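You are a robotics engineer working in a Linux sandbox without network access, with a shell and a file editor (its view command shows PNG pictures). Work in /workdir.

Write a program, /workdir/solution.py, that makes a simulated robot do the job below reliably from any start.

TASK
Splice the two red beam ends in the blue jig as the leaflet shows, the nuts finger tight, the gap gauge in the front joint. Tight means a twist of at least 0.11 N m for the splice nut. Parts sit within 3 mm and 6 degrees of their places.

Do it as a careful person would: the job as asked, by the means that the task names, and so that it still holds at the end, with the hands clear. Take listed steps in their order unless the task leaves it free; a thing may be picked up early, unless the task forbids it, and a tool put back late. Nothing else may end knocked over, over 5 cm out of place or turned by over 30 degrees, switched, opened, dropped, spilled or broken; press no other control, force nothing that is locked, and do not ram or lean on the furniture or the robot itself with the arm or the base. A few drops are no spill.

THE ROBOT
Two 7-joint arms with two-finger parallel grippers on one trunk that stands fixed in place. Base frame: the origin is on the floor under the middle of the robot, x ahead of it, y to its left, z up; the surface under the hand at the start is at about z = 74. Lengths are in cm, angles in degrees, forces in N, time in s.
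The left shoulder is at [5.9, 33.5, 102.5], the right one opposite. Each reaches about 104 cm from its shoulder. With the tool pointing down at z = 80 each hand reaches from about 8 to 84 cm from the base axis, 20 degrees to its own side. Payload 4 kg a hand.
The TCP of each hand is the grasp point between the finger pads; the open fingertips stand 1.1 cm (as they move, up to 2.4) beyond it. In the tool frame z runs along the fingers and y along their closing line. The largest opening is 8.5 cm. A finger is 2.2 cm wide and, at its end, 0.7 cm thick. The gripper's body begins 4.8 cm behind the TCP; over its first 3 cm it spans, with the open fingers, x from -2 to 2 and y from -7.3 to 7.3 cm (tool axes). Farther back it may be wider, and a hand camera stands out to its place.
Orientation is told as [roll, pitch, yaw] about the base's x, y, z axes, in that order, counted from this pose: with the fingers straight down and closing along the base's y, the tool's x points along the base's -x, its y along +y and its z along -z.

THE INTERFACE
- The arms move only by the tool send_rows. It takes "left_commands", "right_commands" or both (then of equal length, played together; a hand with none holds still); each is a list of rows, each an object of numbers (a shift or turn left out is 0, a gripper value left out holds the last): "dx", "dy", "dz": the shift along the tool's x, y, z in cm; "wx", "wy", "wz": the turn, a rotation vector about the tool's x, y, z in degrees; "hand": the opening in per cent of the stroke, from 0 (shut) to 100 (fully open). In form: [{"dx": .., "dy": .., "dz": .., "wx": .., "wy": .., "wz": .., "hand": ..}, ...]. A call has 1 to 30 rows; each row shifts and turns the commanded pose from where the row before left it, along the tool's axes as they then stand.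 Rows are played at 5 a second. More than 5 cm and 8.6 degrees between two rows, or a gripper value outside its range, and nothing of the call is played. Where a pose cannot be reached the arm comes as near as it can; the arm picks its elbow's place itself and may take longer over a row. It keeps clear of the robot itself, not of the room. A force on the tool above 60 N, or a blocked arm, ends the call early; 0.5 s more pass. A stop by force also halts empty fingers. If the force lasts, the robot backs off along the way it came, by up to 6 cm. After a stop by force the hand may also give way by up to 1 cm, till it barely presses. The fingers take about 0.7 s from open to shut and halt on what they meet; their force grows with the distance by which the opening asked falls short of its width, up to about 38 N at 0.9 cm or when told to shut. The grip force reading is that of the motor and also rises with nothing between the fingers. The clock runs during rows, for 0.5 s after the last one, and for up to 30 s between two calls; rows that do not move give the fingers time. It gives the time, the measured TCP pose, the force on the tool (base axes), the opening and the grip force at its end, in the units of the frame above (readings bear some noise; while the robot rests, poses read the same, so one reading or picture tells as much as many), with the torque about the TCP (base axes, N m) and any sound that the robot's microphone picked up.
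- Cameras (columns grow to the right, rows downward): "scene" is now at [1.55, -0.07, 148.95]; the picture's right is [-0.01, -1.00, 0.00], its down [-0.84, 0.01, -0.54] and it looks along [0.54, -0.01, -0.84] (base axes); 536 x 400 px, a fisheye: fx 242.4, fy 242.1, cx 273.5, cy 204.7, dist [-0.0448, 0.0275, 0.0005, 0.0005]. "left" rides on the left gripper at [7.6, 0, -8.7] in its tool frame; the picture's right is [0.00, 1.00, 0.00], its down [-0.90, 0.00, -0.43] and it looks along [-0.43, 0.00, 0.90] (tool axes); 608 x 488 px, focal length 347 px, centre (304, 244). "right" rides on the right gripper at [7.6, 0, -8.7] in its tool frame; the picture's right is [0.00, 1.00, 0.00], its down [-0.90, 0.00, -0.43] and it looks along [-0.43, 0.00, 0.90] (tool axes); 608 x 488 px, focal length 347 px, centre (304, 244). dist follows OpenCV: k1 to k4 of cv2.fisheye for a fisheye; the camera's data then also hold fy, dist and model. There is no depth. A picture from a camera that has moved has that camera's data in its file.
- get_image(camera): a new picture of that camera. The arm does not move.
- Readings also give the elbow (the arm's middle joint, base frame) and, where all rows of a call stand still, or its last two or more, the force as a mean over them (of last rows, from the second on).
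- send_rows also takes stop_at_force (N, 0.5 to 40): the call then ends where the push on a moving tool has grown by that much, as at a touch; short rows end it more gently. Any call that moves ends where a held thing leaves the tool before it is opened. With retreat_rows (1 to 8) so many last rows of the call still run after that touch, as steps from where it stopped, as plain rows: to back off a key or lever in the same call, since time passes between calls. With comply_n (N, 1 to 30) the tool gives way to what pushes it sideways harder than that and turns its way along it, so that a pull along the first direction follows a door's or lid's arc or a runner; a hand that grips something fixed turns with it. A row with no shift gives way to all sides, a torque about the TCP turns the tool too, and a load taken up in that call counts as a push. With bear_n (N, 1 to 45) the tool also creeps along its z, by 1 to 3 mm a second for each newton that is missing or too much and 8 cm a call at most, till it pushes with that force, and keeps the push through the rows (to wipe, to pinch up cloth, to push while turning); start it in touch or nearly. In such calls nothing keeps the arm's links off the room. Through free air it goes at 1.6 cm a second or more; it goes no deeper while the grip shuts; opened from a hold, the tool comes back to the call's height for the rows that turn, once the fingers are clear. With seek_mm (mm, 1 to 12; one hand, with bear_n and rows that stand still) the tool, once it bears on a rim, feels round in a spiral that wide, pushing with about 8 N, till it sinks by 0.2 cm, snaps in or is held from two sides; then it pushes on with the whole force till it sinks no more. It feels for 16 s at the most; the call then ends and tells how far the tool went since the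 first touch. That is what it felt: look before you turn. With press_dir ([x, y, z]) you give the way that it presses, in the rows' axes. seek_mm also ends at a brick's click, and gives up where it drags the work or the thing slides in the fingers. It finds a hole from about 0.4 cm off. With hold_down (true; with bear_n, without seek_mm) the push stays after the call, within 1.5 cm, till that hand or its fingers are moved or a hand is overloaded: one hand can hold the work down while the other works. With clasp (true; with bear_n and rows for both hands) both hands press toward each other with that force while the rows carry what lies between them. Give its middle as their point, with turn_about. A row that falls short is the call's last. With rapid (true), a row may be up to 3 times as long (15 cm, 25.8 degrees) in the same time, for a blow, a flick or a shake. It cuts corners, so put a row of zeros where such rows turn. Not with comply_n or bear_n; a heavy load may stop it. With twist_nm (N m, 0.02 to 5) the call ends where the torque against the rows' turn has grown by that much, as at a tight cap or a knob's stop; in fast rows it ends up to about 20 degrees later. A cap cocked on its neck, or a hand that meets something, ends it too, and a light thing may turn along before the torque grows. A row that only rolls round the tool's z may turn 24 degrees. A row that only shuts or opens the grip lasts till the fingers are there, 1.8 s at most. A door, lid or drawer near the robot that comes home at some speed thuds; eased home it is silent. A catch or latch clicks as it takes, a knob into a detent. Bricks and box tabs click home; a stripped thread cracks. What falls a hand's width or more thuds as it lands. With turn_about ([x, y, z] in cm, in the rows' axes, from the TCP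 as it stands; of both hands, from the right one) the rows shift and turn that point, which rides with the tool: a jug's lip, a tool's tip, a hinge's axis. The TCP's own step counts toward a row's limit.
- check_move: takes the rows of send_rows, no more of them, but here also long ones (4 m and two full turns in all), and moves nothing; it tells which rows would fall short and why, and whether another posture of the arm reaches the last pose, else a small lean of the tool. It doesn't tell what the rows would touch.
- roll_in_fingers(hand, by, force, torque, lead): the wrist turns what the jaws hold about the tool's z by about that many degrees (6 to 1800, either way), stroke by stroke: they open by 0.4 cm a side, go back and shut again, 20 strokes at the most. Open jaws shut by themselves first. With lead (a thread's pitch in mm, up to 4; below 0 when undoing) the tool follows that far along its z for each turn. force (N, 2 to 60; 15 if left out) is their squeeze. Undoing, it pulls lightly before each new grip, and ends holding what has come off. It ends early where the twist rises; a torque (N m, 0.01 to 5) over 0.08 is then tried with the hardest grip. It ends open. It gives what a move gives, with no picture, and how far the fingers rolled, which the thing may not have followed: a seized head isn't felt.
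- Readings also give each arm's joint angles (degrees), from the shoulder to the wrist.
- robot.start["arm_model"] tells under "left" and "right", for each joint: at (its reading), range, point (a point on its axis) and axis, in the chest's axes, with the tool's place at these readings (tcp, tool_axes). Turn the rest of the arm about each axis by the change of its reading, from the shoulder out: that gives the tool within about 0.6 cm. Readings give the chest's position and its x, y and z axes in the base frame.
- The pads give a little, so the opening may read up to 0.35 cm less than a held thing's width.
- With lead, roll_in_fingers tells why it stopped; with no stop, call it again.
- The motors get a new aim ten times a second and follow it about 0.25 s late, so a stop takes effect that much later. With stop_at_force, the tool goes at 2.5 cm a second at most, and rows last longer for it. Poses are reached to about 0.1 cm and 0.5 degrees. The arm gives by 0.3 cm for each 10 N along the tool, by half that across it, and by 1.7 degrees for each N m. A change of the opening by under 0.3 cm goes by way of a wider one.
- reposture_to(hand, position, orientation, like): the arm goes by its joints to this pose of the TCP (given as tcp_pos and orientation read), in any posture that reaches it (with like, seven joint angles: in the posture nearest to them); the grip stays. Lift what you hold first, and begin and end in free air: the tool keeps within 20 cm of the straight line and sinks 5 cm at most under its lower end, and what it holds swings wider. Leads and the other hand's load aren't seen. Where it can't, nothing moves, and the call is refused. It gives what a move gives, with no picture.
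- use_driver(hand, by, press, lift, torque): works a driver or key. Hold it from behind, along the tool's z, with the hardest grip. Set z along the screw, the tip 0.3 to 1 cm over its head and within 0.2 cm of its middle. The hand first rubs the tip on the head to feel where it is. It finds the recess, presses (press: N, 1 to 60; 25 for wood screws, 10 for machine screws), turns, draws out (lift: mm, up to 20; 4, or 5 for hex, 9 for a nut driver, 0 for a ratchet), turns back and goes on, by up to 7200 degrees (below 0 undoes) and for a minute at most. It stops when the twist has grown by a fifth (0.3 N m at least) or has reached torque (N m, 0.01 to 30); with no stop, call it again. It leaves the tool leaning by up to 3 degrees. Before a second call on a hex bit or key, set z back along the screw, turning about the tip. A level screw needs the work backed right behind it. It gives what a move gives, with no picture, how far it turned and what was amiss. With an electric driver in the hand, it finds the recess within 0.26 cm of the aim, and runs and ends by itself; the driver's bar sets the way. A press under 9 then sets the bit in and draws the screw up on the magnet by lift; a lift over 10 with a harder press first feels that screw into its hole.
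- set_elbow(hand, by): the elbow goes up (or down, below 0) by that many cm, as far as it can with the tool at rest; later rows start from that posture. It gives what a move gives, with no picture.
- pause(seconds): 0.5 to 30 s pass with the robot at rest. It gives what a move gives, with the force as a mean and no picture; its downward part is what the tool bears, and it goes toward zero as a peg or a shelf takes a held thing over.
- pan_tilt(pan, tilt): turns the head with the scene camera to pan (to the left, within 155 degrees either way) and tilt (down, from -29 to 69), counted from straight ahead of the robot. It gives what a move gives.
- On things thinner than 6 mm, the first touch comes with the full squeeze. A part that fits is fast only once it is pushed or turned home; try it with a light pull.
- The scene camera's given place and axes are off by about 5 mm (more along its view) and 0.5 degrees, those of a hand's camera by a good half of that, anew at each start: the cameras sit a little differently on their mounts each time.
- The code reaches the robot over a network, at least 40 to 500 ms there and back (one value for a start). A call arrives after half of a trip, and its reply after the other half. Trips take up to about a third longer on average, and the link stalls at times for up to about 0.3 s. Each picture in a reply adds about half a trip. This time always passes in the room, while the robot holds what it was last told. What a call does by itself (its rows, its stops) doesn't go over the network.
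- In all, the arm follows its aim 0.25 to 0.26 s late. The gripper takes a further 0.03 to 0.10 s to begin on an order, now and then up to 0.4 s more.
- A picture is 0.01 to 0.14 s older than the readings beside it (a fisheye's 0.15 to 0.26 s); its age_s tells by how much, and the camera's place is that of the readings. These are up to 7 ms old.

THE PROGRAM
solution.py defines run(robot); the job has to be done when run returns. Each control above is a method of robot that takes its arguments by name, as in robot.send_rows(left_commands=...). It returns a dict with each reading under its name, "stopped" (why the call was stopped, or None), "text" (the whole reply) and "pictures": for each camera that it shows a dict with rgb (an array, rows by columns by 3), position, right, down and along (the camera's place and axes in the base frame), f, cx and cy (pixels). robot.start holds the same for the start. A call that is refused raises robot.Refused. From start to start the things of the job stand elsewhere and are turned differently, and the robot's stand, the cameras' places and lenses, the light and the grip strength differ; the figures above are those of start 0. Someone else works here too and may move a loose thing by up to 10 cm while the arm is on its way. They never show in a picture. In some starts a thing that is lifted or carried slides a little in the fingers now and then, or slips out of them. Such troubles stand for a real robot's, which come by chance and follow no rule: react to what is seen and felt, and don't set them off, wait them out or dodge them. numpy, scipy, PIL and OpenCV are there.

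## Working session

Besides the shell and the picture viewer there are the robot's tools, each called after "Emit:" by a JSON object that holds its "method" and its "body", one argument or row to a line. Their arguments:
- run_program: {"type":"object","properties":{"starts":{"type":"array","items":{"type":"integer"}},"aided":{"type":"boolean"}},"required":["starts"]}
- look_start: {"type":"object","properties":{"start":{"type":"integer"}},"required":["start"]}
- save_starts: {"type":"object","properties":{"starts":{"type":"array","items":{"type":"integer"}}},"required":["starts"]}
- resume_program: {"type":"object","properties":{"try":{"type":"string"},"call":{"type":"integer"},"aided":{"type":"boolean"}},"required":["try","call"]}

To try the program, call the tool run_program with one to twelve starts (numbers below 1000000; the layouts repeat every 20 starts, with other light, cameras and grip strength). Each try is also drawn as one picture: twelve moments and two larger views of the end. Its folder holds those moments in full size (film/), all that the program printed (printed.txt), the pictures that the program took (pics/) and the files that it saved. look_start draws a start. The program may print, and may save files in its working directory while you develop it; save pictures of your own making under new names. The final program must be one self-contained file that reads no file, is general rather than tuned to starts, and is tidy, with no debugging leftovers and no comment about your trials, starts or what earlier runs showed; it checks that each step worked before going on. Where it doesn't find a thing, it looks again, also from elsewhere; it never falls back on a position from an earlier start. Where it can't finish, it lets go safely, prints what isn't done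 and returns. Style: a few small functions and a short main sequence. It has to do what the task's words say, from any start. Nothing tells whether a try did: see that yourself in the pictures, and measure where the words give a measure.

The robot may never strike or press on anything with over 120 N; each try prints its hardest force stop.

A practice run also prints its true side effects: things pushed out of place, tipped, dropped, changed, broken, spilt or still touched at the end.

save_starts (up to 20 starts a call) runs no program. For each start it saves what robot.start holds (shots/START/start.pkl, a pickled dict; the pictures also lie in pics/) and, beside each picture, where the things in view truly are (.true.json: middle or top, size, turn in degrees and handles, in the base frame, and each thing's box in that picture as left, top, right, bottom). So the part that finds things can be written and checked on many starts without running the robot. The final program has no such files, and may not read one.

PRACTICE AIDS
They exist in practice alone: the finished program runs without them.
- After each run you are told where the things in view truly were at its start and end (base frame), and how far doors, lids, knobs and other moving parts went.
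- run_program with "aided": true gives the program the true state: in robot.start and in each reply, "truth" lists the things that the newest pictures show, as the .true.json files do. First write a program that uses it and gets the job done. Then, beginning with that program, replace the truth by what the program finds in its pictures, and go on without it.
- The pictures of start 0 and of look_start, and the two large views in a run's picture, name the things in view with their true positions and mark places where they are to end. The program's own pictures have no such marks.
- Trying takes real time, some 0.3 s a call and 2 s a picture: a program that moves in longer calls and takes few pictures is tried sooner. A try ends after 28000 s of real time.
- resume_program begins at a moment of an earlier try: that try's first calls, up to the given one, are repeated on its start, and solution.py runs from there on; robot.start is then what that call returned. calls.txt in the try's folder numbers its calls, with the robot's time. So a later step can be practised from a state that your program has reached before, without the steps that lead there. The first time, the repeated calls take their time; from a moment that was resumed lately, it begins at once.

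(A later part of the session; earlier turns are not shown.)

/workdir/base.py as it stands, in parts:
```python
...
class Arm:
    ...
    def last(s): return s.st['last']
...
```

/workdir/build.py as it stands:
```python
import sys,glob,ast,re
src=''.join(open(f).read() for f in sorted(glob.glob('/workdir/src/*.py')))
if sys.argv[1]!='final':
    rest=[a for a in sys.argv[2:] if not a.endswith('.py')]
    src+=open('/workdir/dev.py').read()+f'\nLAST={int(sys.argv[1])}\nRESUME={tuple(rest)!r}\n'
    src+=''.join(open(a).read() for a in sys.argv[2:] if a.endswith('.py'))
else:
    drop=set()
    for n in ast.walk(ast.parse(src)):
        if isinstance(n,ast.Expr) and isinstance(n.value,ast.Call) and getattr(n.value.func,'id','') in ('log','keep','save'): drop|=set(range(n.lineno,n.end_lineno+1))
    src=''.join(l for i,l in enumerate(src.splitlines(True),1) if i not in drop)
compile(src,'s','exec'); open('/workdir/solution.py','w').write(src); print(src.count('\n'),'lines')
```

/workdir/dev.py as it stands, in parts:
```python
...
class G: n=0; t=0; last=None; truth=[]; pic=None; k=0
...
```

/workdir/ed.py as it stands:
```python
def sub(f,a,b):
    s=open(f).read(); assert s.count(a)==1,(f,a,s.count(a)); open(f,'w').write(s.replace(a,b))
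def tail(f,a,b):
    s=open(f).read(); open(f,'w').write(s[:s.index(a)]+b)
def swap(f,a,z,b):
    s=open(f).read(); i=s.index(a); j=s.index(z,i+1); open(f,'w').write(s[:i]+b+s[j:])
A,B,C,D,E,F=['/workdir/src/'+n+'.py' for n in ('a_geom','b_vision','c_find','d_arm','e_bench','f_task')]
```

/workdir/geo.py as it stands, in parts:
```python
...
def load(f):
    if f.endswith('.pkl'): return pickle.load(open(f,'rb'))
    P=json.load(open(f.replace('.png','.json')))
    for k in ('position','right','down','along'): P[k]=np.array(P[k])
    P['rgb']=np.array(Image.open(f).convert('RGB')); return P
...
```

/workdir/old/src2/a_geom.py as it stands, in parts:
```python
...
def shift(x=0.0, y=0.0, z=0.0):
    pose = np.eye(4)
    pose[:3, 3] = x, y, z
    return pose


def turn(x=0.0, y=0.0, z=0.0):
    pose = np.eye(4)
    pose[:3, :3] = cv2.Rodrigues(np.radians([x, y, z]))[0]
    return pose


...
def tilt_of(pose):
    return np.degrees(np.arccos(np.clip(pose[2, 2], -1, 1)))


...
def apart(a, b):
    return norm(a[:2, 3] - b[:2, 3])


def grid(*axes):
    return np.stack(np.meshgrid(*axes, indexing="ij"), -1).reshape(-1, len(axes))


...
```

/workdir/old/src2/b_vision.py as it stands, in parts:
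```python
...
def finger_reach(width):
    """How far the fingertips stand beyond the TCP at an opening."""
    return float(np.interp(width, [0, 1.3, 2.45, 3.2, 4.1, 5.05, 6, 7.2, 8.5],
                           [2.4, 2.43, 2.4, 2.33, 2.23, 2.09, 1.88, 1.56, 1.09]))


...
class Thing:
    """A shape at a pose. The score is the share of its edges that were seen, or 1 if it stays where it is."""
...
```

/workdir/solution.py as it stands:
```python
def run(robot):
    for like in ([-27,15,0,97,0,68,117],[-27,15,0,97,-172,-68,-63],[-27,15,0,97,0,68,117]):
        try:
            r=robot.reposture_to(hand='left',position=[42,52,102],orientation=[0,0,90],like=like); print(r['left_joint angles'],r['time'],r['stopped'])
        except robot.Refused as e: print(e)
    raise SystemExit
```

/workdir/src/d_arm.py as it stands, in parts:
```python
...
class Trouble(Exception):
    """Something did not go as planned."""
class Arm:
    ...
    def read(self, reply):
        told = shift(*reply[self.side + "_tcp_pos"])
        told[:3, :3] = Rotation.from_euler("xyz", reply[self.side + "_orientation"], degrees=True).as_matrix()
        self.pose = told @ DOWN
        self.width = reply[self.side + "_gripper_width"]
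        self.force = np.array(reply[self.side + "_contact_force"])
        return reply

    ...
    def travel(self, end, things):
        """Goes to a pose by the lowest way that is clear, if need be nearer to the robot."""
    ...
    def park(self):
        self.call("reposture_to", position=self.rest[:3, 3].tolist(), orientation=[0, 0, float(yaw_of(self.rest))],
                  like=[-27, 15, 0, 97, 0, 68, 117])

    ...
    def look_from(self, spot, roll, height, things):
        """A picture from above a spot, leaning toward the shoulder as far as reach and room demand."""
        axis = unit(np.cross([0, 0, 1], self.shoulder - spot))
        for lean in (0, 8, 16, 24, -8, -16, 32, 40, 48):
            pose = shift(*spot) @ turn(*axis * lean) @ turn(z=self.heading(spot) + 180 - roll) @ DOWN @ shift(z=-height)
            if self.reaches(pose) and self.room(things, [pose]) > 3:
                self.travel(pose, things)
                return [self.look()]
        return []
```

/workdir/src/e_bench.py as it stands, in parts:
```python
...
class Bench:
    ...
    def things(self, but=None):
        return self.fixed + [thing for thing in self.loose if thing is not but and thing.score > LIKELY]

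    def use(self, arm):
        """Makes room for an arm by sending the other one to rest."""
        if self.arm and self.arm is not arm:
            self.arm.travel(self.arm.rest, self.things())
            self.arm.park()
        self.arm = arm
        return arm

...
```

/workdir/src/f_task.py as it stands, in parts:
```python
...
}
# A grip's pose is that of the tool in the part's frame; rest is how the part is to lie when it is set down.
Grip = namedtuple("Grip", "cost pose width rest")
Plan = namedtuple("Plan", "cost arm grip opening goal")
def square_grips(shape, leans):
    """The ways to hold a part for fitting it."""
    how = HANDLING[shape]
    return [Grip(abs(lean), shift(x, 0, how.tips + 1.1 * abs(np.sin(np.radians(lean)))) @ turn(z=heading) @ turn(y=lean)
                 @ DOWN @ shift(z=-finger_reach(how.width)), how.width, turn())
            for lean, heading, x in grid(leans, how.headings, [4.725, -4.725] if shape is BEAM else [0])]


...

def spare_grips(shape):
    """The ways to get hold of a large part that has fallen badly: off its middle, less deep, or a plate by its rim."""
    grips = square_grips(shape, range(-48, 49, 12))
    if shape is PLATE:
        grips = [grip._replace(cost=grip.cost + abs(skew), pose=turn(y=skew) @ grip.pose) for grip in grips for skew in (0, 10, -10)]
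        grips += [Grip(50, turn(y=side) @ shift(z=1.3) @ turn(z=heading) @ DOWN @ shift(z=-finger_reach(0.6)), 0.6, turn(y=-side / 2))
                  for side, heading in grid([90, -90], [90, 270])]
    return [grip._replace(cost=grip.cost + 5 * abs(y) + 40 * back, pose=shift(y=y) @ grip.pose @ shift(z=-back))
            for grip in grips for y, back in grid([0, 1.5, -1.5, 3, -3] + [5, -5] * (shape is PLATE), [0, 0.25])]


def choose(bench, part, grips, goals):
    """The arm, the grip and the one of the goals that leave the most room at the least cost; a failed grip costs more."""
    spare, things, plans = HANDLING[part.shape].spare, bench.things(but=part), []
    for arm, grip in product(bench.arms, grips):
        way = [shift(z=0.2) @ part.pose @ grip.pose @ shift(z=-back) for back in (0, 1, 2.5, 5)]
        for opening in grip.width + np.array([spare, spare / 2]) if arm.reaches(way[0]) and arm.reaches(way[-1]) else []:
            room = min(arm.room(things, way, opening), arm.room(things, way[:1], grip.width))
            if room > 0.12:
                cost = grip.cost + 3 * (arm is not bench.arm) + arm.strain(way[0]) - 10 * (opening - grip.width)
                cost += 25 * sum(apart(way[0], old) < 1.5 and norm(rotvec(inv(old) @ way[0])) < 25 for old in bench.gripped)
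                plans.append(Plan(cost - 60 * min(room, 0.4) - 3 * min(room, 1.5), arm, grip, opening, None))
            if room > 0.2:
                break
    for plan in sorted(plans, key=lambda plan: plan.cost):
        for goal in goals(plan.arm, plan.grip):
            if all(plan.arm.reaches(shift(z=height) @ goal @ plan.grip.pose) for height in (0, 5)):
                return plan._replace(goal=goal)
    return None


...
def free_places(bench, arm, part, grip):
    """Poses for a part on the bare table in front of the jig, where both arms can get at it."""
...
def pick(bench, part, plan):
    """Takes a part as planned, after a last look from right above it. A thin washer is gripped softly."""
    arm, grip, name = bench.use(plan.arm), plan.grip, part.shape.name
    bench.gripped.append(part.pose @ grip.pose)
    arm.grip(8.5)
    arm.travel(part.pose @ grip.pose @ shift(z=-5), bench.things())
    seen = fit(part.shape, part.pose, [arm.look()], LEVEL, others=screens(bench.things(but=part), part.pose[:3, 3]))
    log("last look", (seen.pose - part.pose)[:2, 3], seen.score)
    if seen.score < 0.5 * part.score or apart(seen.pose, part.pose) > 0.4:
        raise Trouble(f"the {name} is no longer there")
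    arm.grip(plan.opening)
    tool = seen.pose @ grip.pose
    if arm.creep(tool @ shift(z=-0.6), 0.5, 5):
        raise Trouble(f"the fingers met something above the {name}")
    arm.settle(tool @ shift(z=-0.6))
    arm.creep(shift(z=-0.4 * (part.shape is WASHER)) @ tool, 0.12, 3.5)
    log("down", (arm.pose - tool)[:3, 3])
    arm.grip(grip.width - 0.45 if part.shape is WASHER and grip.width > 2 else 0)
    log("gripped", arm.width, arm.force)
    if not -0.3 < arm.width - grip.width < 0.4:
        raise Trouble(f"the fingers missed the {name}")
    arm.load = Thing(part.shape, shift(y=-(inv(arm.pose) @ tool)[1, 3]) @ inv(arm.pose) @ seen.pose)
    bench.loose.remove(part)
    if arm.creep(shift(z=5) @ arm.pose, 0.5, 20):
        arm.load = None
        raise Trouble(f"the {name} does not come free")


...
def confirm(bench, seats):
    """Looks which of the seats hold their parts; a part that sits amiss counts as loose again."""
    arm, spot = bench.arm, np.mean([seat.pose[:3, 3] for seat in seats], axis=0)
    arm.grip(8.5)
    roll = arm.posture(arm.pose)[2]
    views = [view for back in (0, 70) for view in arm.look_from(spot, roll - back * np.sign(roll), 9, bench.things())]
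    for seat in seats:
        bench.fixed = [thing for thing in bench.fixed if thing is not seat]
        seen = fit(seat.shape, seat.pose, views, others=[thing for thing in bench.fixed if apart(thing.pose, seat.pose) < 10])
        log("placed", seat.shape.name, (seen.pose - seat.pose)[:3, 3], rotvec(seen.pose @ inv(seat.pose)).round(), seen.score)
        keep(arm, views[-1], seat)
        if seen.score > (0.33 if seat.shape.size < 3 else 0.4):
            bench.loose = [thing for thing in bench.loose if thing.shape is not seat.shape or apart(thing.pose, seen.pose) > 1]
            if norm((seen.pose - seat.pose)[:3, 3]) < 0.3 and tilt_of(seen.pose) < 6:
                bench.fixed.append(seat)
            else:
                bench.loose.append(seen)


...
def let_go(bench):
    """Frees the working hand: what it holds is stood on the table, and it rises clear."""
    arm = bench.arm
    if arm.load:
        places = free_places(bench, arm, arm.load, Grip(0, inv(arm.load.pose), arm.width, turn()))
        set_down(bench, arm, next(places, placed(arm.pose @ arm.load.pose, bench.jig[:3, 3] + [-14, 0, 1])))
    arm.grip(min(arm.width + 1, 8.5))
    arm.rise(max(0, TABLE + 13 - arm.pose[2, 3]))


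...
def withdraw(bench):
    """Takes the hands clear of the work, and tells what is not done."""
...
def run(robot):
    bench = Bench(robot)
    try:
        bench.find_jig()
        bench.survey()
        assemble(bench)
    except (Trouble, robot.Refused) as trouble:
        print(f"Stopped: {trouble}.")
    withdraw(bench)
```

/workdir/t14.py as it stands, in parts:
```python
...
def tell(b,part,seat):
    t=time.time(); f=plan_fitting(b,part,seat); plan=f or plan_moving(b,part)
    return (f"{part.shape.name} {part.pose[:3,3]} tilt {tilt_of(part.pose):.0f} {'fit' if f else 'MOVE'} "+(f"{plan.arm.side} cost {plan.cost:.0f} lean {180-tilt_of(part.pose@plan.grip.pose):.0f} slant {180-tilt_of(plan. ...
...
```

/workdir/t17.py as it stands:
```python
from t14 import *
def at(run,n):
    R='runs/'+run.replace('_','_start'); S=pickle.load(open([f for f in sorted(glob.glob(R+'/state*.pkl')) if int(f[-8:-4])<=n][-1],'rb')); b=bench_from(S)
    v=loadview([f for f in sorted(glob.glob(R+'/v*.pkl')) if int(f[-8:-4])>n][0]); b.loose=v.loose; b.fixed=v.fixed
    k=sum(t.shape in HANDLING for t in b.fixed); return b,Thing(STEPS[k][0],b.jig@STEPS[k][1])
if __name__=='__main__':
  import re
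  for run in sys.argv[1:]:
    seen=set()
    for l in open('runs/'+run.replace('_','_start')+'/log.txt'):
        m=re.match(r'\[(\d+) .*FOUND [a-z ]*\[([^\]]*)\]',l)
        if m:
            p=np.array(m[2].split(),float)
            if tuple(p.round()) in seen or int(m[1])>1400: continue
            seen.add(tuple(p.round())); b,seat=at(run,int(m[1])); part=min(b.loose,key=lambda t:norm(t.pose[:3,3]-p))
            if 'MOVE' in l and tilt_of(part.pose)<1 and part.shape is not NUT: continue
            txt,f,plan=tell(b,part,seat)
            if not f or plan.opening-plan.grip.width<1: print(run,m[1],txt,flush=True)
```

Emit:
{"method": "run_program", "body": {
  "starts": [9],
  "aided": true
}}

```text
start 9: the program ran to its end; ended at 28 s after 3 calls; force stops 0; side effects: none; picture: runs/018_start9/film.png
truly, at the start (base frame, cm): splice bolt middle [34.3, -9.2, 75.9], turned 94.0 degrees; splice washer middle [43.6, -19.0, 74.9], turned -107.0 degrees; splice bolt middle [62.5, -6.5, 75.9], turned -156.0 degrees; splice washer middle [38.7, -21.0, 75.7], turned -90.0 degrees; splice bolt middle [48.5, -40.2, 75.9], turned 86.0 degrees; splice washer middle [38.7, -26.0, 75.7], turned -90.0 degrees; splice bolt middle [36.0, -4.2, 75.9], turned 13.0 degrees; splice washer middle [38.7, -31.0, 75.7], turned -90.0 degrees; cover plate middle [34.0, 32.0, 76.3], turned -90.0 degrees; beam end middle [57.5, 42.9, 76.7], turned -113.0 degrees; cover plate middle [43.0, 32.0, 76.3], turned -90.0 degrees; beam end middle [56.8, 28.5, 76.7], turned -77.0 degrees; gap gauge middle [31.0, -1.1, 75.4], turned 147.0 degrees; splice nut middle [44.1, -12.2, 75.3], turned 101.0 degrees; splice nut middle [48.3, -21.9, 75.3], turned -156.0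 degrees; splice nut middle [49.5, -30.1, 75.3], turned -94.0 degrees
truly, at the end (base frame, cm): splice bolt middle [34.3, -9.2, 75.9], turned 94.0 degrees; splice washer middle [43.6, -19.0, 74.9], turned -107.0 degrees; splice bolt middle [62.5, -6.5, 75.9], turned -156.0 degrees; splice washer middle [38.7, -21.0, 75.7], turned -90.0 degrees; splice bolt middle [48.5, -40.2, 75.9], turned 86.0 degrees; splice washer middle [38.7, -26.0, 75.7], turned -90.0 degrees; splice bolt middle [36.0, -4.2, 75.9], turned 13.0 degrees; splice washer middle [38.7, -31.0, 75.7], turned -90.0 degrees; cover plate middle [34.0, 32.0, 76.3], turned -90.0 degrees; beam end middle [57.5, 42.9, 76.7], turned -113.0 degrees; cover plate middle [43.0, 32.0, 76.3], turned -90.0 degrees; beam end middle [56.8, 28.5, 76.7], turned -77.0 degrees; gap gauge middle [31.0, -1.1, 75.4], turned 147.0 degrees; splice nut middle [44.1, -12.2, 75.3], turned 101.0 degrees; splice nut middle [48.3, -21.9, 75.3], turned -156.0 degrees; splice nut middle [49.5, -30.1, 75.3], turned -94.0 degrees
[-29.7, 15.0, -2.0, 93.9, 0.3, 70.9, 117.7] 2.6 None
[-40.5, 16.0, -16.4, 93.5, -175.4, -71.0, -66.8] 13.3 None
[-26.5, 14.9, 2.1, 93.9, -0.7, 71.0, 118.7] 28.0 None
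```

```bash
cd /workdir && python - <<'E'
from ed import *
sub(F,'''# A grip's pose is that of the tool in the part's frame; rest is how the part is to lie when it is set down.
Grip = namedtuple("Grip", "cost pose width rest")''','''# A grip's pose is that of the tool in the part's frame; rest is how the part is to lie when it is set down, and
# skew is how the tool stands off that pose until the closing fingers have turned the part.
Grip = namedtuple("Grip", "cost pose width rest skew", defaults=[turn(), turn()])''')
sub(F,"@ DOWN @ shift(z=-finger_reach(how.width)), how.width, turn())","@ DOWN @ shift(z=-finger_reach(how.width)), how.width)")
sub(F,"Grip(0, inv(arm.load.pose), arm.width, turn())","Grip(0, inv(arm.load.pose), arm.width)")
swap(F,"def spare_grips","def choose",'''def spare_grips(shape):
    """The ways to get hold of a large part that has fallen badly: off its middle, askew, less deep, or by a rim."""
    grips = square_grips(shape, range(-48, 49, 12))
    if shape is PLATE:
        grips += [Grip(50, turn(y=side) @ shift(z=1.3) @ turn(z=heading) @ DOWN @ shift(z=-2.4), 0.6, turn(y=-side / 2))
                  for side, heading in grid([90, -90], [90, 270])]
    return [Grip(grip.cost + 5 * abs(y) + abs(angle) + 40 * back, shift(y=y) @ grip.pose @ shift(z=-back), grip.width, grip.rest,
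                 shift(z=1.4 + grip.width / 2 * np.radians(abs(angle))) @ turn(x=angle) @ shift(z=-1.4))
            for y, angle, back in grid([0, 1.5, -1.5, 3, -3] + [5, -5] * (shape is PLATE), range(-20, 21, 10), [0, 0.25])
            for grip in grips]


''')
sub(F,"way = [shift(z=0.2) @ part.pose @ grip.pose @ shift(z=-back)","way = [shift(z=0.2) @ part.pose @ grip.pose @ grip.skew @ shift(z=-back)")
sub(F,'''    bench.gripped.append(part.pose @ grip.pose)
    arm.grip(8.5)
    arm.travel(part.pose @ grip.pose @ shift(z=-5), bench.things())''','''    bench.gripped.append(part.pose @ grip.pose @ grip.skew)
    arm.grip(8.5)
    arm.travel(bench.gripped[-1] @ shift(z=-5), bench.things())''')
sub(F,"    tool = seen.pose @ grip.pose\n","    tool = seen.pose @ grip.pose @ grip.skew\n")
sub(F,"if not -0.3 < arm.width - grip.width < 0.4:","if not -0.3 < arm.width - grip.width < 0.4 + tilt_of(grip.skew) / 25:")
sub(F,"Thing(part.shape, shift(y=-(inv(arm.pose) @ tool)[1, 3])","Thing(part.shape, grip.skew @ shift(y=-(inv(arm.pose) @ tool)[1, 3])")
sub(F,'''        print(f"Stopped: {trouble}.")
    withdraw(bench)''','''        print(f"Stopped: {trouble}.")
    finally:
        withdraw(bench)''')
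sub(F,'''    if arm.load:
        places = free_places(bench, arm,''','''    if arm.load:
        places = free_places(bench, bench.use(arm),''')
sub(F,'''9, bench.things())]
    for seat in seats:''','''9, bench.things())]
    if not views:
        raise Trouble("the hand gets no view of the jig")
    for seat in seats:''')
sub(F,"arm, spot = bench.arm, np.mean(","arm, spot = bench.use(bench.arm), np.mean(")
sub(E,'''        """Makes room for an arm by sending the other one to rest."""
        if self.arm and self.arm is not arm:
            self.arm.travel(self.arm.rest, self.things())
            self.arm.park()
''','''        """Makes room for an arm by sending the other one to rest, where a flipped wrist is also righted."""
        if self.arm and (self.arm is not arm or arm.flipped):
            try:
                self.arm.travel(self.arm.rest, self.things())
            finally:
                if apart(self.arm.pose, self.arm.rest) < 10:
                    self.arm.park()
''')
sub(D,'''        self.force = np.array(reply[self.side + "_contact_force"])
''','''        self.flipped = reply[self.side + "_joint angles"][5] < 0
''')
sub(D,'''        for lean in (0, 8, 16, 24, -8, -16, 32, 40, 48):
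            pose = shift(*spot) @ turn(*axis * lean) @ turn(z=self.heading(spot) + 180 - roll) @ DOWN @ shift(z=-height)''','''        for back, lean in grid([height, height + 5, height + 10], [0, 8, 16, 24, -8, -16, 32, 40, 48]):
            pose = shift(*spot) @ turn(*axis * lean) @ turn(z=self.heading(spot) + 180 - roll) @ DOWN @ shift(z=-back)''')
import re
s=open(F).read().replace(', arm.force)',', G.last[arm.side + "_contact_force"])'); open(F,'w').write(s)
E
cat > t18.py <<'E'
from t17 import *
for run,n,p in (('016_6',365,[48.8,4,75.8]),('016_9',486,[50.57,5,79.9]),('016_36',768,[62,24,74.7]),('017_36',631,[61.2,24.9,75.4]),('017_6',466,[47.2,3.7,75.2]),('017_6',505,[46.1,4,74.9]),('017_15',419,[69.3,-5.2,78.7]),('017_9',604,[65.2,10.4,78.5])):
    b,seat=at(run,n); part=min(b.loose,key=lambda t:norm(t.pose[:3,3]-p))
    txt,f,plan=tell(b,part,seat); print(run,txt,plan and round(tilt_of(plan.grip.skew)),flush=True)
E
export OMP_NUM_THREADS=1 OPENBLAS_NUM_THREADS=1; python t18.py
```

```text
016_6 cover plate [48.82  3.97 75.77] tilt 4 MOVE left cost -23 lean 4 slant 0 yaw -90 w 5.0/6.2 at [-3.    0.    1.85] rest 0 26s 0
016_9 cover plate [50.57  5.   79.89] tilt 43 MOVE left cost 12 lean 47 slant 90 yaw 90 w 0.6/1.8 at [ 0.  -0.   3.7] rest 45 13s 0
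016_36 cover plate [61.99 23.99 74.7 ] tilt 11 MOVE left cost -4 lean 11 slant 0 yaw 39 w 5.0/6.2 at [ 3.  -0.   2.1] rest 0 17s 0
017_36 cover plate [61.22 24.85 75.46] tilt 30 MOVE left cost 58 lean 60 slant 90 yaw -136 w 0.6/1.8 at [-5.   0.   3.7] rest 45 33s 20
017_6 cover plate [47.2   3.74 75.19] tilt 22 MOVE left cost 1 lean 22 slant 0 yaw 92 w 5.0/6.2 at [ 3.  -0.   2.1] rest 0 22s 0
017_6 cover plate [46.1   3.97 74.91] tilt 12 MOVE left cost 0 lean 12 slant 0 yaw -86 w 5.0/6.2 at [-5.   0.   2.1] rest 0 22s 0
017_15 beam end [69.28 -5.18 78.67] tilt 27 MOVE right cost -8 lean 29 slant 12 yaw -90 w 0.6/2.2 at [-0.14  4.72  3.08] rest 0 2s 20
017_9 beam end [65.23 10.43 78.5 ] tilt 90 MOVE left cost -11 lean 66 slant 24 yaw -34 w 0.6/2.2 at [ 1.01 -4.72  3.84] rest 0 12s 0
```

```bash
cd /workdir && cat > cap.py <<'E'

_save=save
def save(b):
    _save(b)
    if G.n>1600: raise StopIteration
E
python build.py 99 cap.py; cp -r src old/src3; df -h . | tail -1
```

```text
1315 lines
/dev/vda        252G  6.7G   75G   9% /
```

Emit:
{"method": "run_program", "body": {
  "starts": [22,25,26,48,29,30,31,35,56,38,53,5],
  "aided": true
}}

```text
start 22: the program ran to its end; ended at 2204 s after 844 calls; force stops 0; side effects: none; picture: runs/019_start22/film.png
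truly, at the start (base frame, cm): splice bolt middle [44.7, -3.2, 75.9], turned -160.0 degrees; splice washer middle [48.7, -16.0, 75.7], turned -90.0 degrees; splice bolt middle [59.0, -25.0, 76.7], turned -169.0 degrees; splice washer middle [48.7, -21.0, 75.7], turned -90.0 degrees; splice bolt middle [70.5, -13.2, 75.9], turned -83.0 degrees; splice washer middle [48.7, -26.0, 75.7], turned -90.0 degrees; splice bolt middle [49.6, -39.1, 75.9], turned 18.0 degrees; splice washer middle [48.2, -31.0, 75.7], turned -88.0 degrees; cover plate middle [44.0, 32.0, 76.3], turned -90.0 degrees; beam end middle [68.7, 37.6, 76.7], turned -169.0 degrees; cover plate middle [53.0, 32.0, 76.3], turned -90.0 degrees; beam end middle [66.8, 24.9, 76.7], turned -90.0 degrees; gap gauge middle [50.2, 17.4, 75.4], turned 89.0 degrees; splice nut middle [60.5, -15.2, 75.3], turned -162.0 degrees; splice nut middle [56.0, -19.4, 75.3], turned -100.0 degrees; splice nut middle [52.8, -23.6, 75.3], turned -61.0 degrees
truly, at the end (base frame, cm): splice bolt middle [60.0, -2.1, 78.1], turned -156.0 degrees; splice washer middle [59.9, -2.1, 78.7], turned 37.0 degrees; splice bolt middle [60.0, 12.0, 78.1], turned -155.0 degrees; splice washer middle [60.0, 2.6, 78.7], turned 48.0 degrees; splice bolt middle [60.0, 2.5, 78.1], turned -34.0 degrees; splice washer middle [60.0, 7.5, 78.7], turned 41.0 degrees; splice bolt middle [60.0, 7.4, 78.1], turned 25.0 degrees; splice washer middle [60.1, 12.0, 78.7], turned 79.0 degrees; beam end middle [60.0, 9.8, 77.8], turned -90.0 degrees; cover plate middle [60.0, 5.0, 78.3], turned 90.0 degrees; beam end middle [60.0, 0.2, 77.8], turned 90.0 degrees; gap gauge middle [55.3, 5.1, 80.5], turned 92.0 degrees; splice nut middle [60.0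, 12.0, 79.3], turned -105.0 degrees; splice nut middle [60.0, -2.1, 79.3], turned -104.0 degrees; splice nut middle [60.0, 2.5, 79.3], turned -46.0 degrees; splice nut middle [60.0, 7.4, 79.3], turned -47.0 degrees
The splice is complete.

start 25: the program ran to its end; ended at 2199 s after 864 calls; force stops 0; side effects: none; picture: runs/019_start25/film.png
truly, at the start (base frame, cm): splice bolt middle [40.9, -22.3, 75.9], turned -167.0 degrees; splice washer middle [48.3, -16.0, 75.7], turned -87.0 degrees; splice bolt middle [72.0, -7.6, 75.9], turned -169.0 degrees; splice washer middle [48.7, -21.0, 75.7], turned -90.0 degrees; splice bolt middle [70.5, 9.1, 75.9], turned -15.0 degrees; splice washer middle [48.7, -26.0, 75.7], turned -90.0 degrees; splice bolt middle [48.7, 1.4, 75.9], turned -175.0 degrees; splice washer middle [59.2, -17.3, 74.9], turned -106.0 degrees; cover plate middle [44.0, 32.0, 76.3], turned -90.0 degrees; beam end middle [74.7, 43.5, 76.7], turned 73.0 degrees; cover plate middle [53.0, 32.0, 76.3], turned -90.0 degrees; beam end middle [69.3, 27.8, 76.7], turned -73.0 degrees; gap gauge middle [45.1, 15.1, 75.4], turned -100.0 degrees; splice nut middle [44.4, -0.2, 74.5], turned -3.0 degrees; splice nut middle [53.5, -17.4, 75.3], turned 141.0 degrees; splice nut middle [56.9, -24.1, 75.3], turned 37.0 degrees
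truly, at the end (base frame, cm): splice bolt middle [60.0, 12.0, 78.1], turned -155.0 degrees; splice washer middle [60.1, 12.1, 78.7], turned -28.0 degrees; splice bolt middle [60.0, -2.1, 78.1], turned -95.0 degrees; splice washer middle [60.0, 2.5, 78.7], turned 52.0 degrees; splice bolt middle [60.0, 2.5, 78.1], turned -154.0 degrees; splice washer middle [60.1, -2.0, 78.7], turned 27.0 degrees; splice bolt middle [60.0, 7.4, 78.1], turned -155.0 degrees; splice washer middle [60.0, 7.4, 78.7], turned -82.0 degrees; beam end middle [60.0, 9.8, 77.8], turned -90.0 degrees; cover plate middle [60.0, 4.9, 78.3], turned 90.0 degrees; beam end middle [60.0, 0.2, 77.8], turned 90.0 degrees; gap gauge middle [55.2, 4.9, 80.5], turned -88.0 degrees; splice nut middle [60.0, 12.0, 79.3], turned 13.0 degrees; splice nut middle [60.0, 2.5, 79.3], turned 136.0 degrees; splice nut middle [60.0, 7.4, 79.3], turned 73.0 degrees; splice nut middle [60.0, -2.1, 79.3], turned -46.0 degrees
Mishap: the washer is no longer there.
Mishap: the washer slipped out of the fingers.
The splice is complete.

start 26: the program ran to its end; ended at 2026 s after 864 calls; force stops 0; side effects: none; picture: runs/019_start26/film.png
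truly, at the start (base frame, cm): splice bolt middle [40.0, -10.4, 75.9], turned 115.0 degrees; splice washer middle [43.8, -26.0, 75.7], turned -90.0 degrees; splice bolt middle [36.3, -34.8, 75.9], turned 110.0 degrees; splice washer middle [43.8, -31.0, 75.7], turned -90.0 degrees; splice bolt middle [66.6, -33.9, 75.9], turned -84.0 degrees; splice washer middle [48.6, -38.4, 74.9], turned -85.0 degrees; splice bolt middle [46.0, -9.8, 75.9], turned 175.0 degrees; splice washer middle [43.8, -41.0, 75.7], turned -90.0 degrees; cover plate middle [39.0, 22.0, 76.3], turned -90.0 degrees; beam end middle [60.8, 35.0, 76.7], turned -162.0 degrees; cover plate middle [48.0, 22.0, 76.3], turned -90.0 degrees; beam end middle [59.7, 15.7, 76.7], turned -117.0 degrees; gap gauge middle [43.4, -3.0, 75.4], turned -112.0 degrees; splice nut middle [44.4, -19.6, 74.5], turned 25.0 degrees; splice nut middle [51.3, -26.1, 75.3], turned -92.0 degrees; splice nut middle [53.0, -33.4, 75.3], turned -46.0 degrees
truly, at the end (base frame, cm): splice bolt middle [55.0, -2.5, 78.1], turned 85.0 degrees; splice bolt middle [55.0, 2.1, 78.1], turned 145.0 degrees; splice bolt middle [55.0, -7.5, 78.1], turned -94.0 degrees; splice bolt middle [55.0, -12.1, 78.1], turned 146.0 degrees; cover plate middle [55.0, -5.0, 77.3], turned -90.0 degrees; beam end middle [55.0, -0.3, 77.8], turned 90.0 degrees; cover plate middle [55.0, -5.0, 78.3], turned 90.0 degrees; beam end middle [55.0, -9.7, 77.8], turned 90.0 degrees; gap gauge middle [50.3, -5.0, 80.5], turned 91.0 degrees; splice nut middle [55.0, -7.5, 79.3], turned 16.0 degrees
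Mishap: the gap gauge does not go into its place.
The splice is complete.

start 48: the program ran to its end; ended at 2478 s after 953 calls; force stops 0; side effects: none; picture: runs/019_start48/film.png
truly, at the start (base frame, cm): splice bolt middle [51.9, -17.1, 76.7], turned -21.0 degrees; splice washer middle [38.8, -21.0, 75.7], turned -90.0 degrees; splice bolt middle [31.5, -29.6, 74.8], turned -100.0 degrees; splice washer middle [38.8, -26.0, 75.7], turned -90.0 degrees; splice bolt middle [39.0, -4.8, 74.8], turned -85.0 degrees; splice washer middle [49.5, -36.1, 74.9], turned -113.0 degrees; splice bolt middle [50.6, -22.9, 76.7], turned -52.0 degrees; splice washer middle [49.1, -28.3, 74.9], turned -89.0 degrees; cover plate middle [34.0, 27.0, 76.3], turned -90.0 degrees; beam end middle [69.9, 36.3, 76.7], turned -82.0 degrees; cover plate middle [43.0, 27.0, 76.3], turned -90.0 degrees; beam end middle [54.6, 21.6, 76.7], turned -73.0 degrees; gap gauge middle [32.7, 13.2, 75.4], turned -92.0 degrees; splice nut middle [45.5, -21.5, 75.3], turned -109.0 degrees; splice nut middle [43.0, -26.7, 75.3], turned 128.0 degrees; splice nut middle [45.0, -31.9, 75.3], turned -78.0 degrees
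truly, at the end (base frame, cm): splice bolt middle [50.0, 2.5, 78.1], turned -35.0 degrees; splice washer middle [50.0, -2.5, 78.7], turned -142.0 degrees; splice bolt middle [50.0, -7.1, 78.1], turned 24.0 degrees; splice washer middle [50.0, -7.1, 78.7], turned -143.0 degrees; splice bolt middle [50.0, -2.4, 78.1], turned -155.0 degrees; splice washer middle [50.1, 7.1, 78.7], turned -67.0 degrees; splice bolt middle [50.0, 7.1, 78.1], turned -35.0 degrees; splice washer middle [50.0, 2.4, 78.7], turned -57.0 degrees; beam end middle [50.0, 4.7, 77.8], turned 90.0 degrees; cover plate middle [50.0, 0.0, 78.3], turned 90.0 degrees; beam end middle [50.0, -4.8, 77.8], turned -90.0 degrees; gap gauge middle [45.3, 0.0, 80.5], turned -89.0 degrees; splice nut middle [50.0, -7.1, 79.3], turned -107.0 degrees; splice nut middle [50.0, -2.4, 79.3], turned 74.0 degrees; splice nut middle [50.0, 7.1, 79.3], turned -108.0 degrees; splice nut middle [50.0, 2.5, 79.3], turned -44.0 degrees
Mishap: the arm fell short.
Mishap: the arm fell short.
Mishap: the washer slipped out of the fingers.
Mishap: the fingers missed the nut.
The splice is complete.

start 29: the program ran to its end; ended at 1861 s after 776 calls; force stops 0; side effects: none; picture: runs/019_start29/film.png
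truly, at the start (base frame, cm): splice bolt middle [34.3, -9.2, 75.9], turned 94.0 degrees; splice washer middle [43.6, -19.0, 74.9], turned -107.0 degrees; splice bolt middle [62.5, -6.5, 75.9], turned -156.0 degrees; splice washer middle [38.7, -21.0, 75.7], turned -90.0 degrees; splice bolt middle [48.5, -40.2, 75.9], turned 86.0 degrees; splice washer middle [38.7, -26.0, 75.7], turned -90.0 degrees; splice bolt middle [36.0, -4.2, 75.9], turned 13.0 degrees; splice washer middle [38.7, -31.0, 75.7], turned -90.0 degrees; cover plate middle [34.0, 32.0, 76.3], turned -90.0 degrees; beam end middle [57.5, 42.9, 76.7], turned -113.0 degrees; cover plate middle [43.0, 32.0, 76.3], turned -90.0 degrees; beam end middle [56.8, 28.5, 76.7], turned -77.0 degrees; gap gauge middle [31.0, -1.1, 75.4], turned 147.0 degrees; splice nut middle [44.1, -12.2, 75.3], turned 101.0 degrees; splice nut middle [48.3, -21.9, 75.3], turned -156.0 degrees; splice nut middle [49.5, -30.1, 75.3], turned -94.0 degrees
truly, at the end (base frame, cm): splice bolt middle [50.0, -2.1, 78.1], turned 86.0 degrees; splice bolt middle [50.0, 7.4, 78.1], turned -155.0 degrees; splice bolt middle [50.0, 2.5, 78.1], turned 85.0 degrees; splice bolt middle [50.0, 12.0, 78.1], turned 25.0 degrees; cover plate middle [50.0, 5.0, 77.3], turned -90.0 degrees; beam end middle [50.0, 9.7, 77.8], turned -90.0 degrees; cover plate middle [50.1, 5.0, 78.3], turned 90.0 degrees; beam end middle [50.0, 0.2, 77.8], turned 90.0 degrees; gap gauge middle [45.3, 5.1, 80.5], turned -90.0 degrees; splice nut middle [50.0, 2.5, 79.3], turned 75.0 degrees
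Mishap: the nut is no longer there.
The splice is complete.

start 30: the program ran to its end; ended at 2216 s after 945 calls; force stops 0; side effects: none; picture: runs/019_start30/film.png
truly, at the start (base frame, cm): splice washer middle [48.7, -26.0, 75.7], turned -90.0 degrees; splice bolt middle [75.9, -45.0, 75.9], turned 68.0 degrees; splice washer middle [57.0, -36.7, 74.9], turned -89.0 degrees; splice bolt middle [71.7, -3.8, 75.9], turned -61.0 degrees; splice washer middle [52.4, -32.8, 74.9], turned -103.0 degrees; splice bolt middle [40.5, -24.4, 75.9], turned 21.0 degrees; splice washer middle [52.8, -39.1, 74.9], turned -82.0 degrees; cover plate middle [44.0, 22.0, 76.3], turned -90.0 degrees; beam end middle [71.0, 29.9, 76.7], turned 110.0 degrees; cover plate middle [53.0, 22.0, 76.3], turned -90.0 degrees; beam end middle [68.8, 14.4, 76.7], turned -90.0 degrees; gap gauge middle [46.2, -11.3, 75.4], turned 65.0 degrees; splice nut middle [68.1, -20.1, 74.5], turned -78.0 degrees; splice nut middle [57.8, -32.5, 75.3], turned -48.0 degrees; splice nut middle [52.9, -26.9, 75.3], turned 26.0 degrees; splice nut middle [59.5, -41.1, 75.3], turned -63.0 degrees
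truly, at the end (base frame, cm): splice bolt middle [60.0, -2.5, 78.1], turned -93.0 degrees; splice bolt middle [60.0, -7.5, 78.1], turned 86.0 degrees; splice bolt middle [60.0, -12.1, 78.1], turned -35.0 degrees; splice bolt middle [60.0, 2.1, 78.1], turned 26.0 degrees; cover plate middle [60.0, -5.0, 77.3], turned -90.0 degrees; beam end middle [60.0, -0.3, 77.8], turned -90.0 degrees; cover plate middle [60.0, -5.0, 78.3], turned 90.0 degrees; beam end middle [60.0, -9.8, 77.8], turned -90.0 degrees; gap gauge middle [55.3, -5.0, 80.5], turned 91.0 degrees
Mishap: the beam end is no longer there.
Mishap: the fingers missed the washer.
Mishap: the fingers missed the washer.
Mishap: the washer slipped out of the fingers.
Mishap: the washer slipped out of the fingers.
The splice is complete.

start 31: the program ran to its end; ended at 2363 s after 928 calls; force stops 0; side effects: none; picture: runs/019_start31/film.png
truly, at the start (base frame, cm): splice bolt middle [71.2, 18.2, 75.9], turned 131.0 degrees; splice washer middle [48.7, -11.0, 75.7], turned -90.0 degrees; splice bolt middle [44.9, 13.8, 75.9], turned -79.0 degrees; splice washer middle [58.4, -21.4, 74.9], turned -90.0 degrees; splice bolt middle [41.5, 1.7, 75.9], turned 57.0 degrees; splice washer middle [48.7, -21.0, 75.7], turned -90.0 degrees; splice bolt middle [40.9, -18.4, 75.9], turned 144.0 degrees; splice washer middle [61.1, -17.0, 74.9], turned -86.0 degrees; cover plate middle [44.0, 37.0, 76.3], turned -90.0 degrees; beam end middle [75.8, 44.3, 76.7], turned -115.0 degrees; cover plate middle [53.0, 37.0, 76.3], turned -90.0 degrees; beam end middle [66.0, 30.1, 76.7], turned -116.0 degrees; gap gauge middle [49.1, 5.2, 75.4], turned -22.0 degrees; splice nut middle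 [59.9, -12.8, 75.3], turned -97.0 degrees; splice nut middle [55.1, -14.6, 75.3], turned -65.0 degrees; splice nut middle [53.5, -20.3, 75.3], turned -34.0 degrees
truly, at the end (base frame, cm): splice bolt middle [60.0, 2.9, 78.1], turned 146.0 degrees; splice washer middle [60.0, 3.0, 78.7], turned 27.0 degrees; splice bolt middle [60.0, 7.5, 78.1], turned -94.0 degrees; splice washer middle [60.0, 12.4, 78.7], turned -20.0 degrees; splice washer middle [60.0, 7.6, 78.7], turned 44.0 degrees; splice bolt middle [60.0, 12.4, 78.1], turned 145.0 degrees; beam end middle [60.0, 5.2, 77.8], turned 90.0 degrees; cover plate middle [60.0, 10.0, 78.3], turned -90.0 degrees; beam end middle [60.1, 14.7, 77.8], turned -90.0 degrees; gap gauge middle [55.3, 10.0, 80.5], turned 90.0 degrees; splice nut middle [60.0, 12.4, 79.3], turned 12.0 degrees
Mishap: the washer does not sit right.
Mishap: the nut slipped out of the fingers.
The splice is complete.

start 35: the program ran to its end; ended at 2495 s after 1076 calls; force stops 0; side effects: none; picture: runs/019_start35/film.png
truly, at the start (base frame, cm): splice bolt middle [75.9, -10.6, 75.9], turned -43.0 degrees; splice washer middle [54.8, -31.2, 75.7], turned -99.0 degrees; splice bolt middle [76.1, -18.6, 75.9], turned -177.0 degrees; splice washer middle [60.6, -39.7, 74.9], turned -98.0 degrees; splice bolt middle [46.7, -39.3, 75.9], turned -21.0 degrees; splice washer middle [58.7, -47.2, 74.9], turned -89.0 degrees; splice bolt middle [73.1, -27.6, 75.9], turned -19.0 degrees; splice washer middle [53.7, -46.0, 75.7], turned -90.0 degrees; cover plate middle [49.0, 17.0, 76.3], turned -90.0 degrees; beam end middle [79.9, 25.0, 76.7], turned -23.0 degrees; cover plate middle [58.2, 17.0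, 76.3], turned -89.0 degrees; beam end middle [72.3, 10.7, 76.7], turned -72.0 degrees; gap gauge middle [53.9, -8.0, 75.4], turned 30.0 degrees; splice nut middle [65.0, -32.7, 75.3], turned -125.0 degrees; splice nut middle [60.2, -35.1, 75.3], turned 19.0 degrees; splice nut middle [65.3, -40.8, 75.3], turned 15.0 degrees
truly, at the end (base frame, cm): cover plate middle [65.0, -10.0, 78.3], turned -90.0 degrees; beam end middle [65.0, -5.2, 77.8], turned -90.0 degrees; beam end middle [65.0, -14.8, 77.8], turned -90.0 degrees; gap gauge middle [60.3, -10.0, 80.5], turned -88.0 degrees
Mishap: the bolt slipped out of the fingers.
Mishap: the washer slipped out of the fingers.
Mishap: the washer slipped out of the fingers.
Mishap: the fingers missed the nut.
The splice is complete.

start 56: the program ran to its end; ended at 1614 s after 1058 calls; force stops 0; side effects: none; picture: runs/019_start56/film.png
truly, at the start (base frame, cm): splice bolt middle [45.7, -37.2, 75.9], turned -64.0 degrees; splice washer middle [53.7, -16.0, 75.7], turned -90.0 degrees; splice bolt middle [50.2, 13.7, 75.9], turned 109.0 degrees; splice washer middle [54.6, -21.0, 75.7], turned -97.0 degrees; splice bolt middle [71.3, -1.2, 76.9], turned 79.0 degrees; splice washer middle [63.8, -21.8, 74.9], turned -56.0 degrees; splice bolt middle [44.6, -9.0, 75.9], turned -139.0 degrees; splice washer middle [53.7, -31.0, 75.7], turned -90.0 degrees; cover plate middle [50.6, 32.0, 76.3], turned -89.0 degrees; beam end middle [74.8, 42.1, 76.7], turned -114.0 degrees; cover plate middle [58.0, 32.0, 76.3], turned -90.0 degrees; beam end middle [74.1, 27.3, 76.7], turned -58.0 degrees; gap gauge middle [50.5, 5.8, 75.4], turned -26.0 degrees; splice nut middle [59.3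, -2.8, 75.5], turned 172.0 degrees; splice nut middle [58.6, -15.4, 75.3], turned 127.0 degrees; splice nut middle [58.7, -23.6, 75.3], turned -105.0 degrees
truly, at the end (base frame, cm): splice bolt middle [65.0, 12.0, 78.1], turned 30.0 degrees; splice bolt middle [65.0, 7.4, 78.1], turned 152.0 degrees; splice bolt middle [65.0, 2.5, 78.1], turned 151.0 degrees; splice washer middle [63.8, -21.8, 74.9], turned -56.0 degrees; splice bolt middle [65.0, -2.1, 78.1], turned -150.0 degrees; cover plate middle [75.2, 6.1, 74.8], turned -96.0 degrees; beam end middle [65.0, 0.3, 77.8], turned -90.0 degrees; cover plate middle [65.0, 4.9, 77.3], turned -90.0 degrees; beam end middle [65.1, 9.7, 77.8], turned 90.0 degrees; gap gauge middle [50.5, 5.8, 75.4], turned -26.0 degrees; splice nut middle [49.1, -1.0, 74.5], turned -89.0 degrees; splice nut middle [58.6, -15.4, 75.3], turned 127.0 degrees; splice nut middle [58.7, -23.6, 75.3], turned -105.0 degrees
Mishap: the cover plate slipped out of the fingers.
Mishap: there is no way to take hold of the cover plate.
Mishap: there is no way to take hold of the cover plate.
Mishap: there is no way to take hold of the cover plate.
Mishap: there is no way to take hold of the cover plate.
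Mishap: there is no way to take hold of the cover plate.
Mishap: there is no way to take hold of the cover plate.
Mishap: there is no way to take hold of the cover plate.
Mishap: there is no way to take hold of the cover plate.
Mishap: there is no way to take hold of the cover plate.
Mishap: there is no way to take hold of the cover plate.
Mishap: there is no way to take hold of the cover plate.
Mishap: there is no way to take hold of the cover plate.
No cover plate is to be seen.
Not fitted: 1 x cover plate, 4 x washer, 4 x nut, 1 x gap gauge

start 38: the program ran to its end; ended at 2559 s after 997 calls; force stops 0; side effects: none; picture: runs/019_start38/film.png
truly, at the start (base frame, cm): splice washer middle [48.7, -11.0, 75.7], turned -90.0 degrees; splice bolt middle [39.1, -16.6, 75.9], turned -15.0 degrees; splice washer middle [48.7, -16.0, 75.7], turned -90.0 degrees; splice bolt middle [73.2, -8.5, 75.9], turned -126.0 degrees; splice washer middle [49.3, -21.2, 75.7], turned -92.0 degrees; splice bolt middle [60.5, -16.8, 76.7], turned -25.0 degrees; splice washer middle [50.6, -26.0, 75.4], turned -90.0 degrees; cover plate middle [44.0, 37.0, 76.3], turned -90.0 degrees; beam end middle [66.2, 49.9, 76.7], turned -128.0 degrees; cover plate middle [53.0, 37.0, 76.3], turned -90.0 degrees; beam end middle [63.3, 30.4, 76.7], turned -110.0 degrees; gap gauge middle [40.7, 10.9, 75.4], turned 90.0 degrees; splice nut middle [59.1, -9.6, 75.3], turned -91.0 degrees; splice nut middle [55.8, -13.4, 75.3], turned -80.0 degrees; splice nut middle [55.5, -19.3, 75.3], turned 44.0 degrees; splice nut middle [55.2, -23.8, 75.3], turned 99.0 degrees
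truly, at the end (base frame, cm): splice bolt middle [60.0, 2.9, 78.1], turned -95.0 degrees; splice washer middle [60.0, 12.5, 78.7], turned -21.0 degrees; splice bolt middle [60.0, 17.0, 78.1], turned 25.0 degrees; splice washer middle [60.0, 17.0, 78.7], turned -22.0 degrees; splice bolt middle [60.0, 7.5, 78.1], turned -154.0 degrees; splice washer middle [59.9, 2.9, 78.7], turned 45.0 degrees; splice bolt middle [60.0, 12.4, 78.1], turned 26.0 degrees; splice washer middle [60.0, 7.6, 78.7], turned 9.0 degrees; beam end middle [60.0, 14.8, 77.8], turned -90.0 degrees; cover plate middle [59.9, 10.0, 78.3], turned -90.0 degrees; beam end middle [60.0, 5.2, 77.8], turned -90.0 degrees; gap gauge middle [55.3, 9.9, 80.5], turned 90.0 degrees; splice nut middle [60.0, 7.5, 79.3], turned -104.0 degrees; splice nut middle [60.0, 12.4, 79.3], turned -44.0 degrees; splice nut middle [60.0, 17.0, 79.3], turned 136.0 degrees; splice nut middle [60.0, 2.9, 79.3], turned 73.0 degrees
Mishap: the washer slipped out of the fingers.
The splice is complete.

start 53: the program ran to its end; ended at 2145 s after 940 calls; force stops 0; side effects: none; picture: runs/019_start53/film.png
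truly, at the start (base frame, cm): splice washer middle [41.8, -16.0, 74.9], turned -88.0 degrees; splice bolt middle [63.0, -25.9, 75.9], turned 7.0 degrees; splice washer middle [43.3, -27.0, 74.9], turned -100.0 degrees; splice bolt middle [60.7, 1.1, 74.8], turned 95.0 degrees; splice washer middle [38.7, -26.0, 75.7], turned -90.0 degrees; splice bolt middle [59.3, -4.1, 75.9], turned -75.0 degrees; splice washer middle [38.7, -31.0, 75.7], turned -90.0 degrees; cover plate middle [34.0, 32.0, 76.3], turned -90.0 degrees; beam end middle [48.5, 50.6, 76.7], turned -28.0 degrees; cover plate middle [43.0, 32.0, 76.3], turned -90.0 degrees; beam end middle [55.9, 27.1, 76.7], turned -83.0 degrees; gap gauge middle [35.7, 3.6, 75.4], turned -54.0 degrees; splice nut middle [50.9, -19.9, 75.3], turned -75.0 degrees; splice nut middle [50.1, -26.4, 75.3], turned -111.0 degrees; splice nut middle [44.7, -20.7, 75.3], turned -54.0 degrees; splice nut middle [41.4, -35.6, 75.0], turned -31.0 degrees
truly, at the end (base frame, cm): splice bolt middle [50.0, 12.0, 78.1], turned -35.0 degrees; splice washer middle [50.1, 12.1, 78.7], turned 63.0 degrees; splice bolt middle [50.0, 2.5, 78.1], turned 25.0 degrees; splice bolt middle [50.0, -2.1, 78.1], turned -95.0 degrees; splice bolt middle [50.0, 7.4, 78.1], turned 145.0 degrees; cover plate middle [50.0, 5.0, 78.3], turned 90.0 degrees; beam end middle [50.0, 9.7, 77.8], turned -91.0 degrees; cover plate middle [50.0, 5.0, 77.3], turned -90.0 degrees; beam end middle [50.0, 0.2, 77.8], turned 90.0 degrees; gap gauge middle [45.3, 5.1, 80.5], turned 91.0 degrees; splice nut middle [50.0, 12.0, 79.3], turned -46.0 degrees
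Mishap: the washer slipped out of the fingers.
Mishap: the nut is no longer there.
The splice is complete.

start 5: the program ran to its end; ended at 2298 s after 858 calls; force stops 0; side effects: none; picture: runs/019_start5/film.png
truly, at the start (base frame, cm): splice bolt middle [40.9, -22.3, 75.9], turned -167.0 degrees; splice washer middle [48.3, -16.0, 75.7], turned -87.0 degrees; splice bolt middle [72.0, -7.6, 75.9], turned -169.0 degrees; splice washer middle [48.7, -21.0, 75.7], turned -90.0 degrees; splice bolt middle [70.5, 9.1, 75.9], turned -15.0 degrees; splice washer middle [48.7, -26.0, 75.7], turned -90.0 degrees; splice bolt middle [48.7, 1.4, 75.9], turned -175.0 degrees; splice washer middle [59.2, -17.3, 74.9], turned -106.0 degrees; cover plate middle [44.0, 32.0, 76.3], turned -90.0 degrees; beam end middle [74.7, 43.5, 76.7], turned 73.0 degrees; cover plate middle [53.0, 32.0, 76.3], turned -90.0 degrees; beam end middle [69.3, 27.8, 76.7], turned -73.0 degrees; gap gauge middle [45.1, 15.1, 75.4], turned -100.0 degrees; splice nut middle [44.4, -0.2, 74.5], turned -3.0 degrees; splice nut middle [53.5, -17.4, 75.3], turned 141.0 degrees; splice nut middle [56.9, -24.1, 75.3], turned 37.0 degrees
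truly, at the end (base frame, cm): splice bolt middle [60.0, 12.0, 78.1], turned -155.0 degrees; splice washer middle [60.0, 7.5, 78.7], turned 42.0 degrees; splice bolt middle [60.0, -2.1, 78.1], turned -96.0 degrees; splice washer middle [59.9, 2.5, 78.7], turned 51.0 degrees; splice bolt middle [60.0, 7.4, 78.1], turned -156.0 degrees; splice washer middle [60.0, -2.1, 78.7], turned 20.0 degrees; splice bolt middle [60.0, 2.5, 78.1], turned -155.0 degrees; splice washer middle [60.0, 12.0, 78.7], turned -51.0 degrees; beam end middle [60.0, 9.8, 77.8], turned -90.0 degrees; cover plate middle [60.0, 4.9, 78.3], turned 90.0 degrees; beam end middle [60.0, 0.2, 77.8], turned 90.0 degrees; gap gauge middle [55.3, 5.0, 80.5], turned -91.0 degrees; splice nut middle [60.0, 7.4, 79.3], turned -41.0 degrees; splice nut middle [60.0, -2.1, 79.3], turned 137.0 degrees; splice nut middle [60.0, 12.0, 79.3], turned 77.0 degrees; splice nut middle [60.0, 2.5, 79.3], turned 16.0 degrees
Mishap: the washer slipped out of the fingers.
The splice is complete.
```

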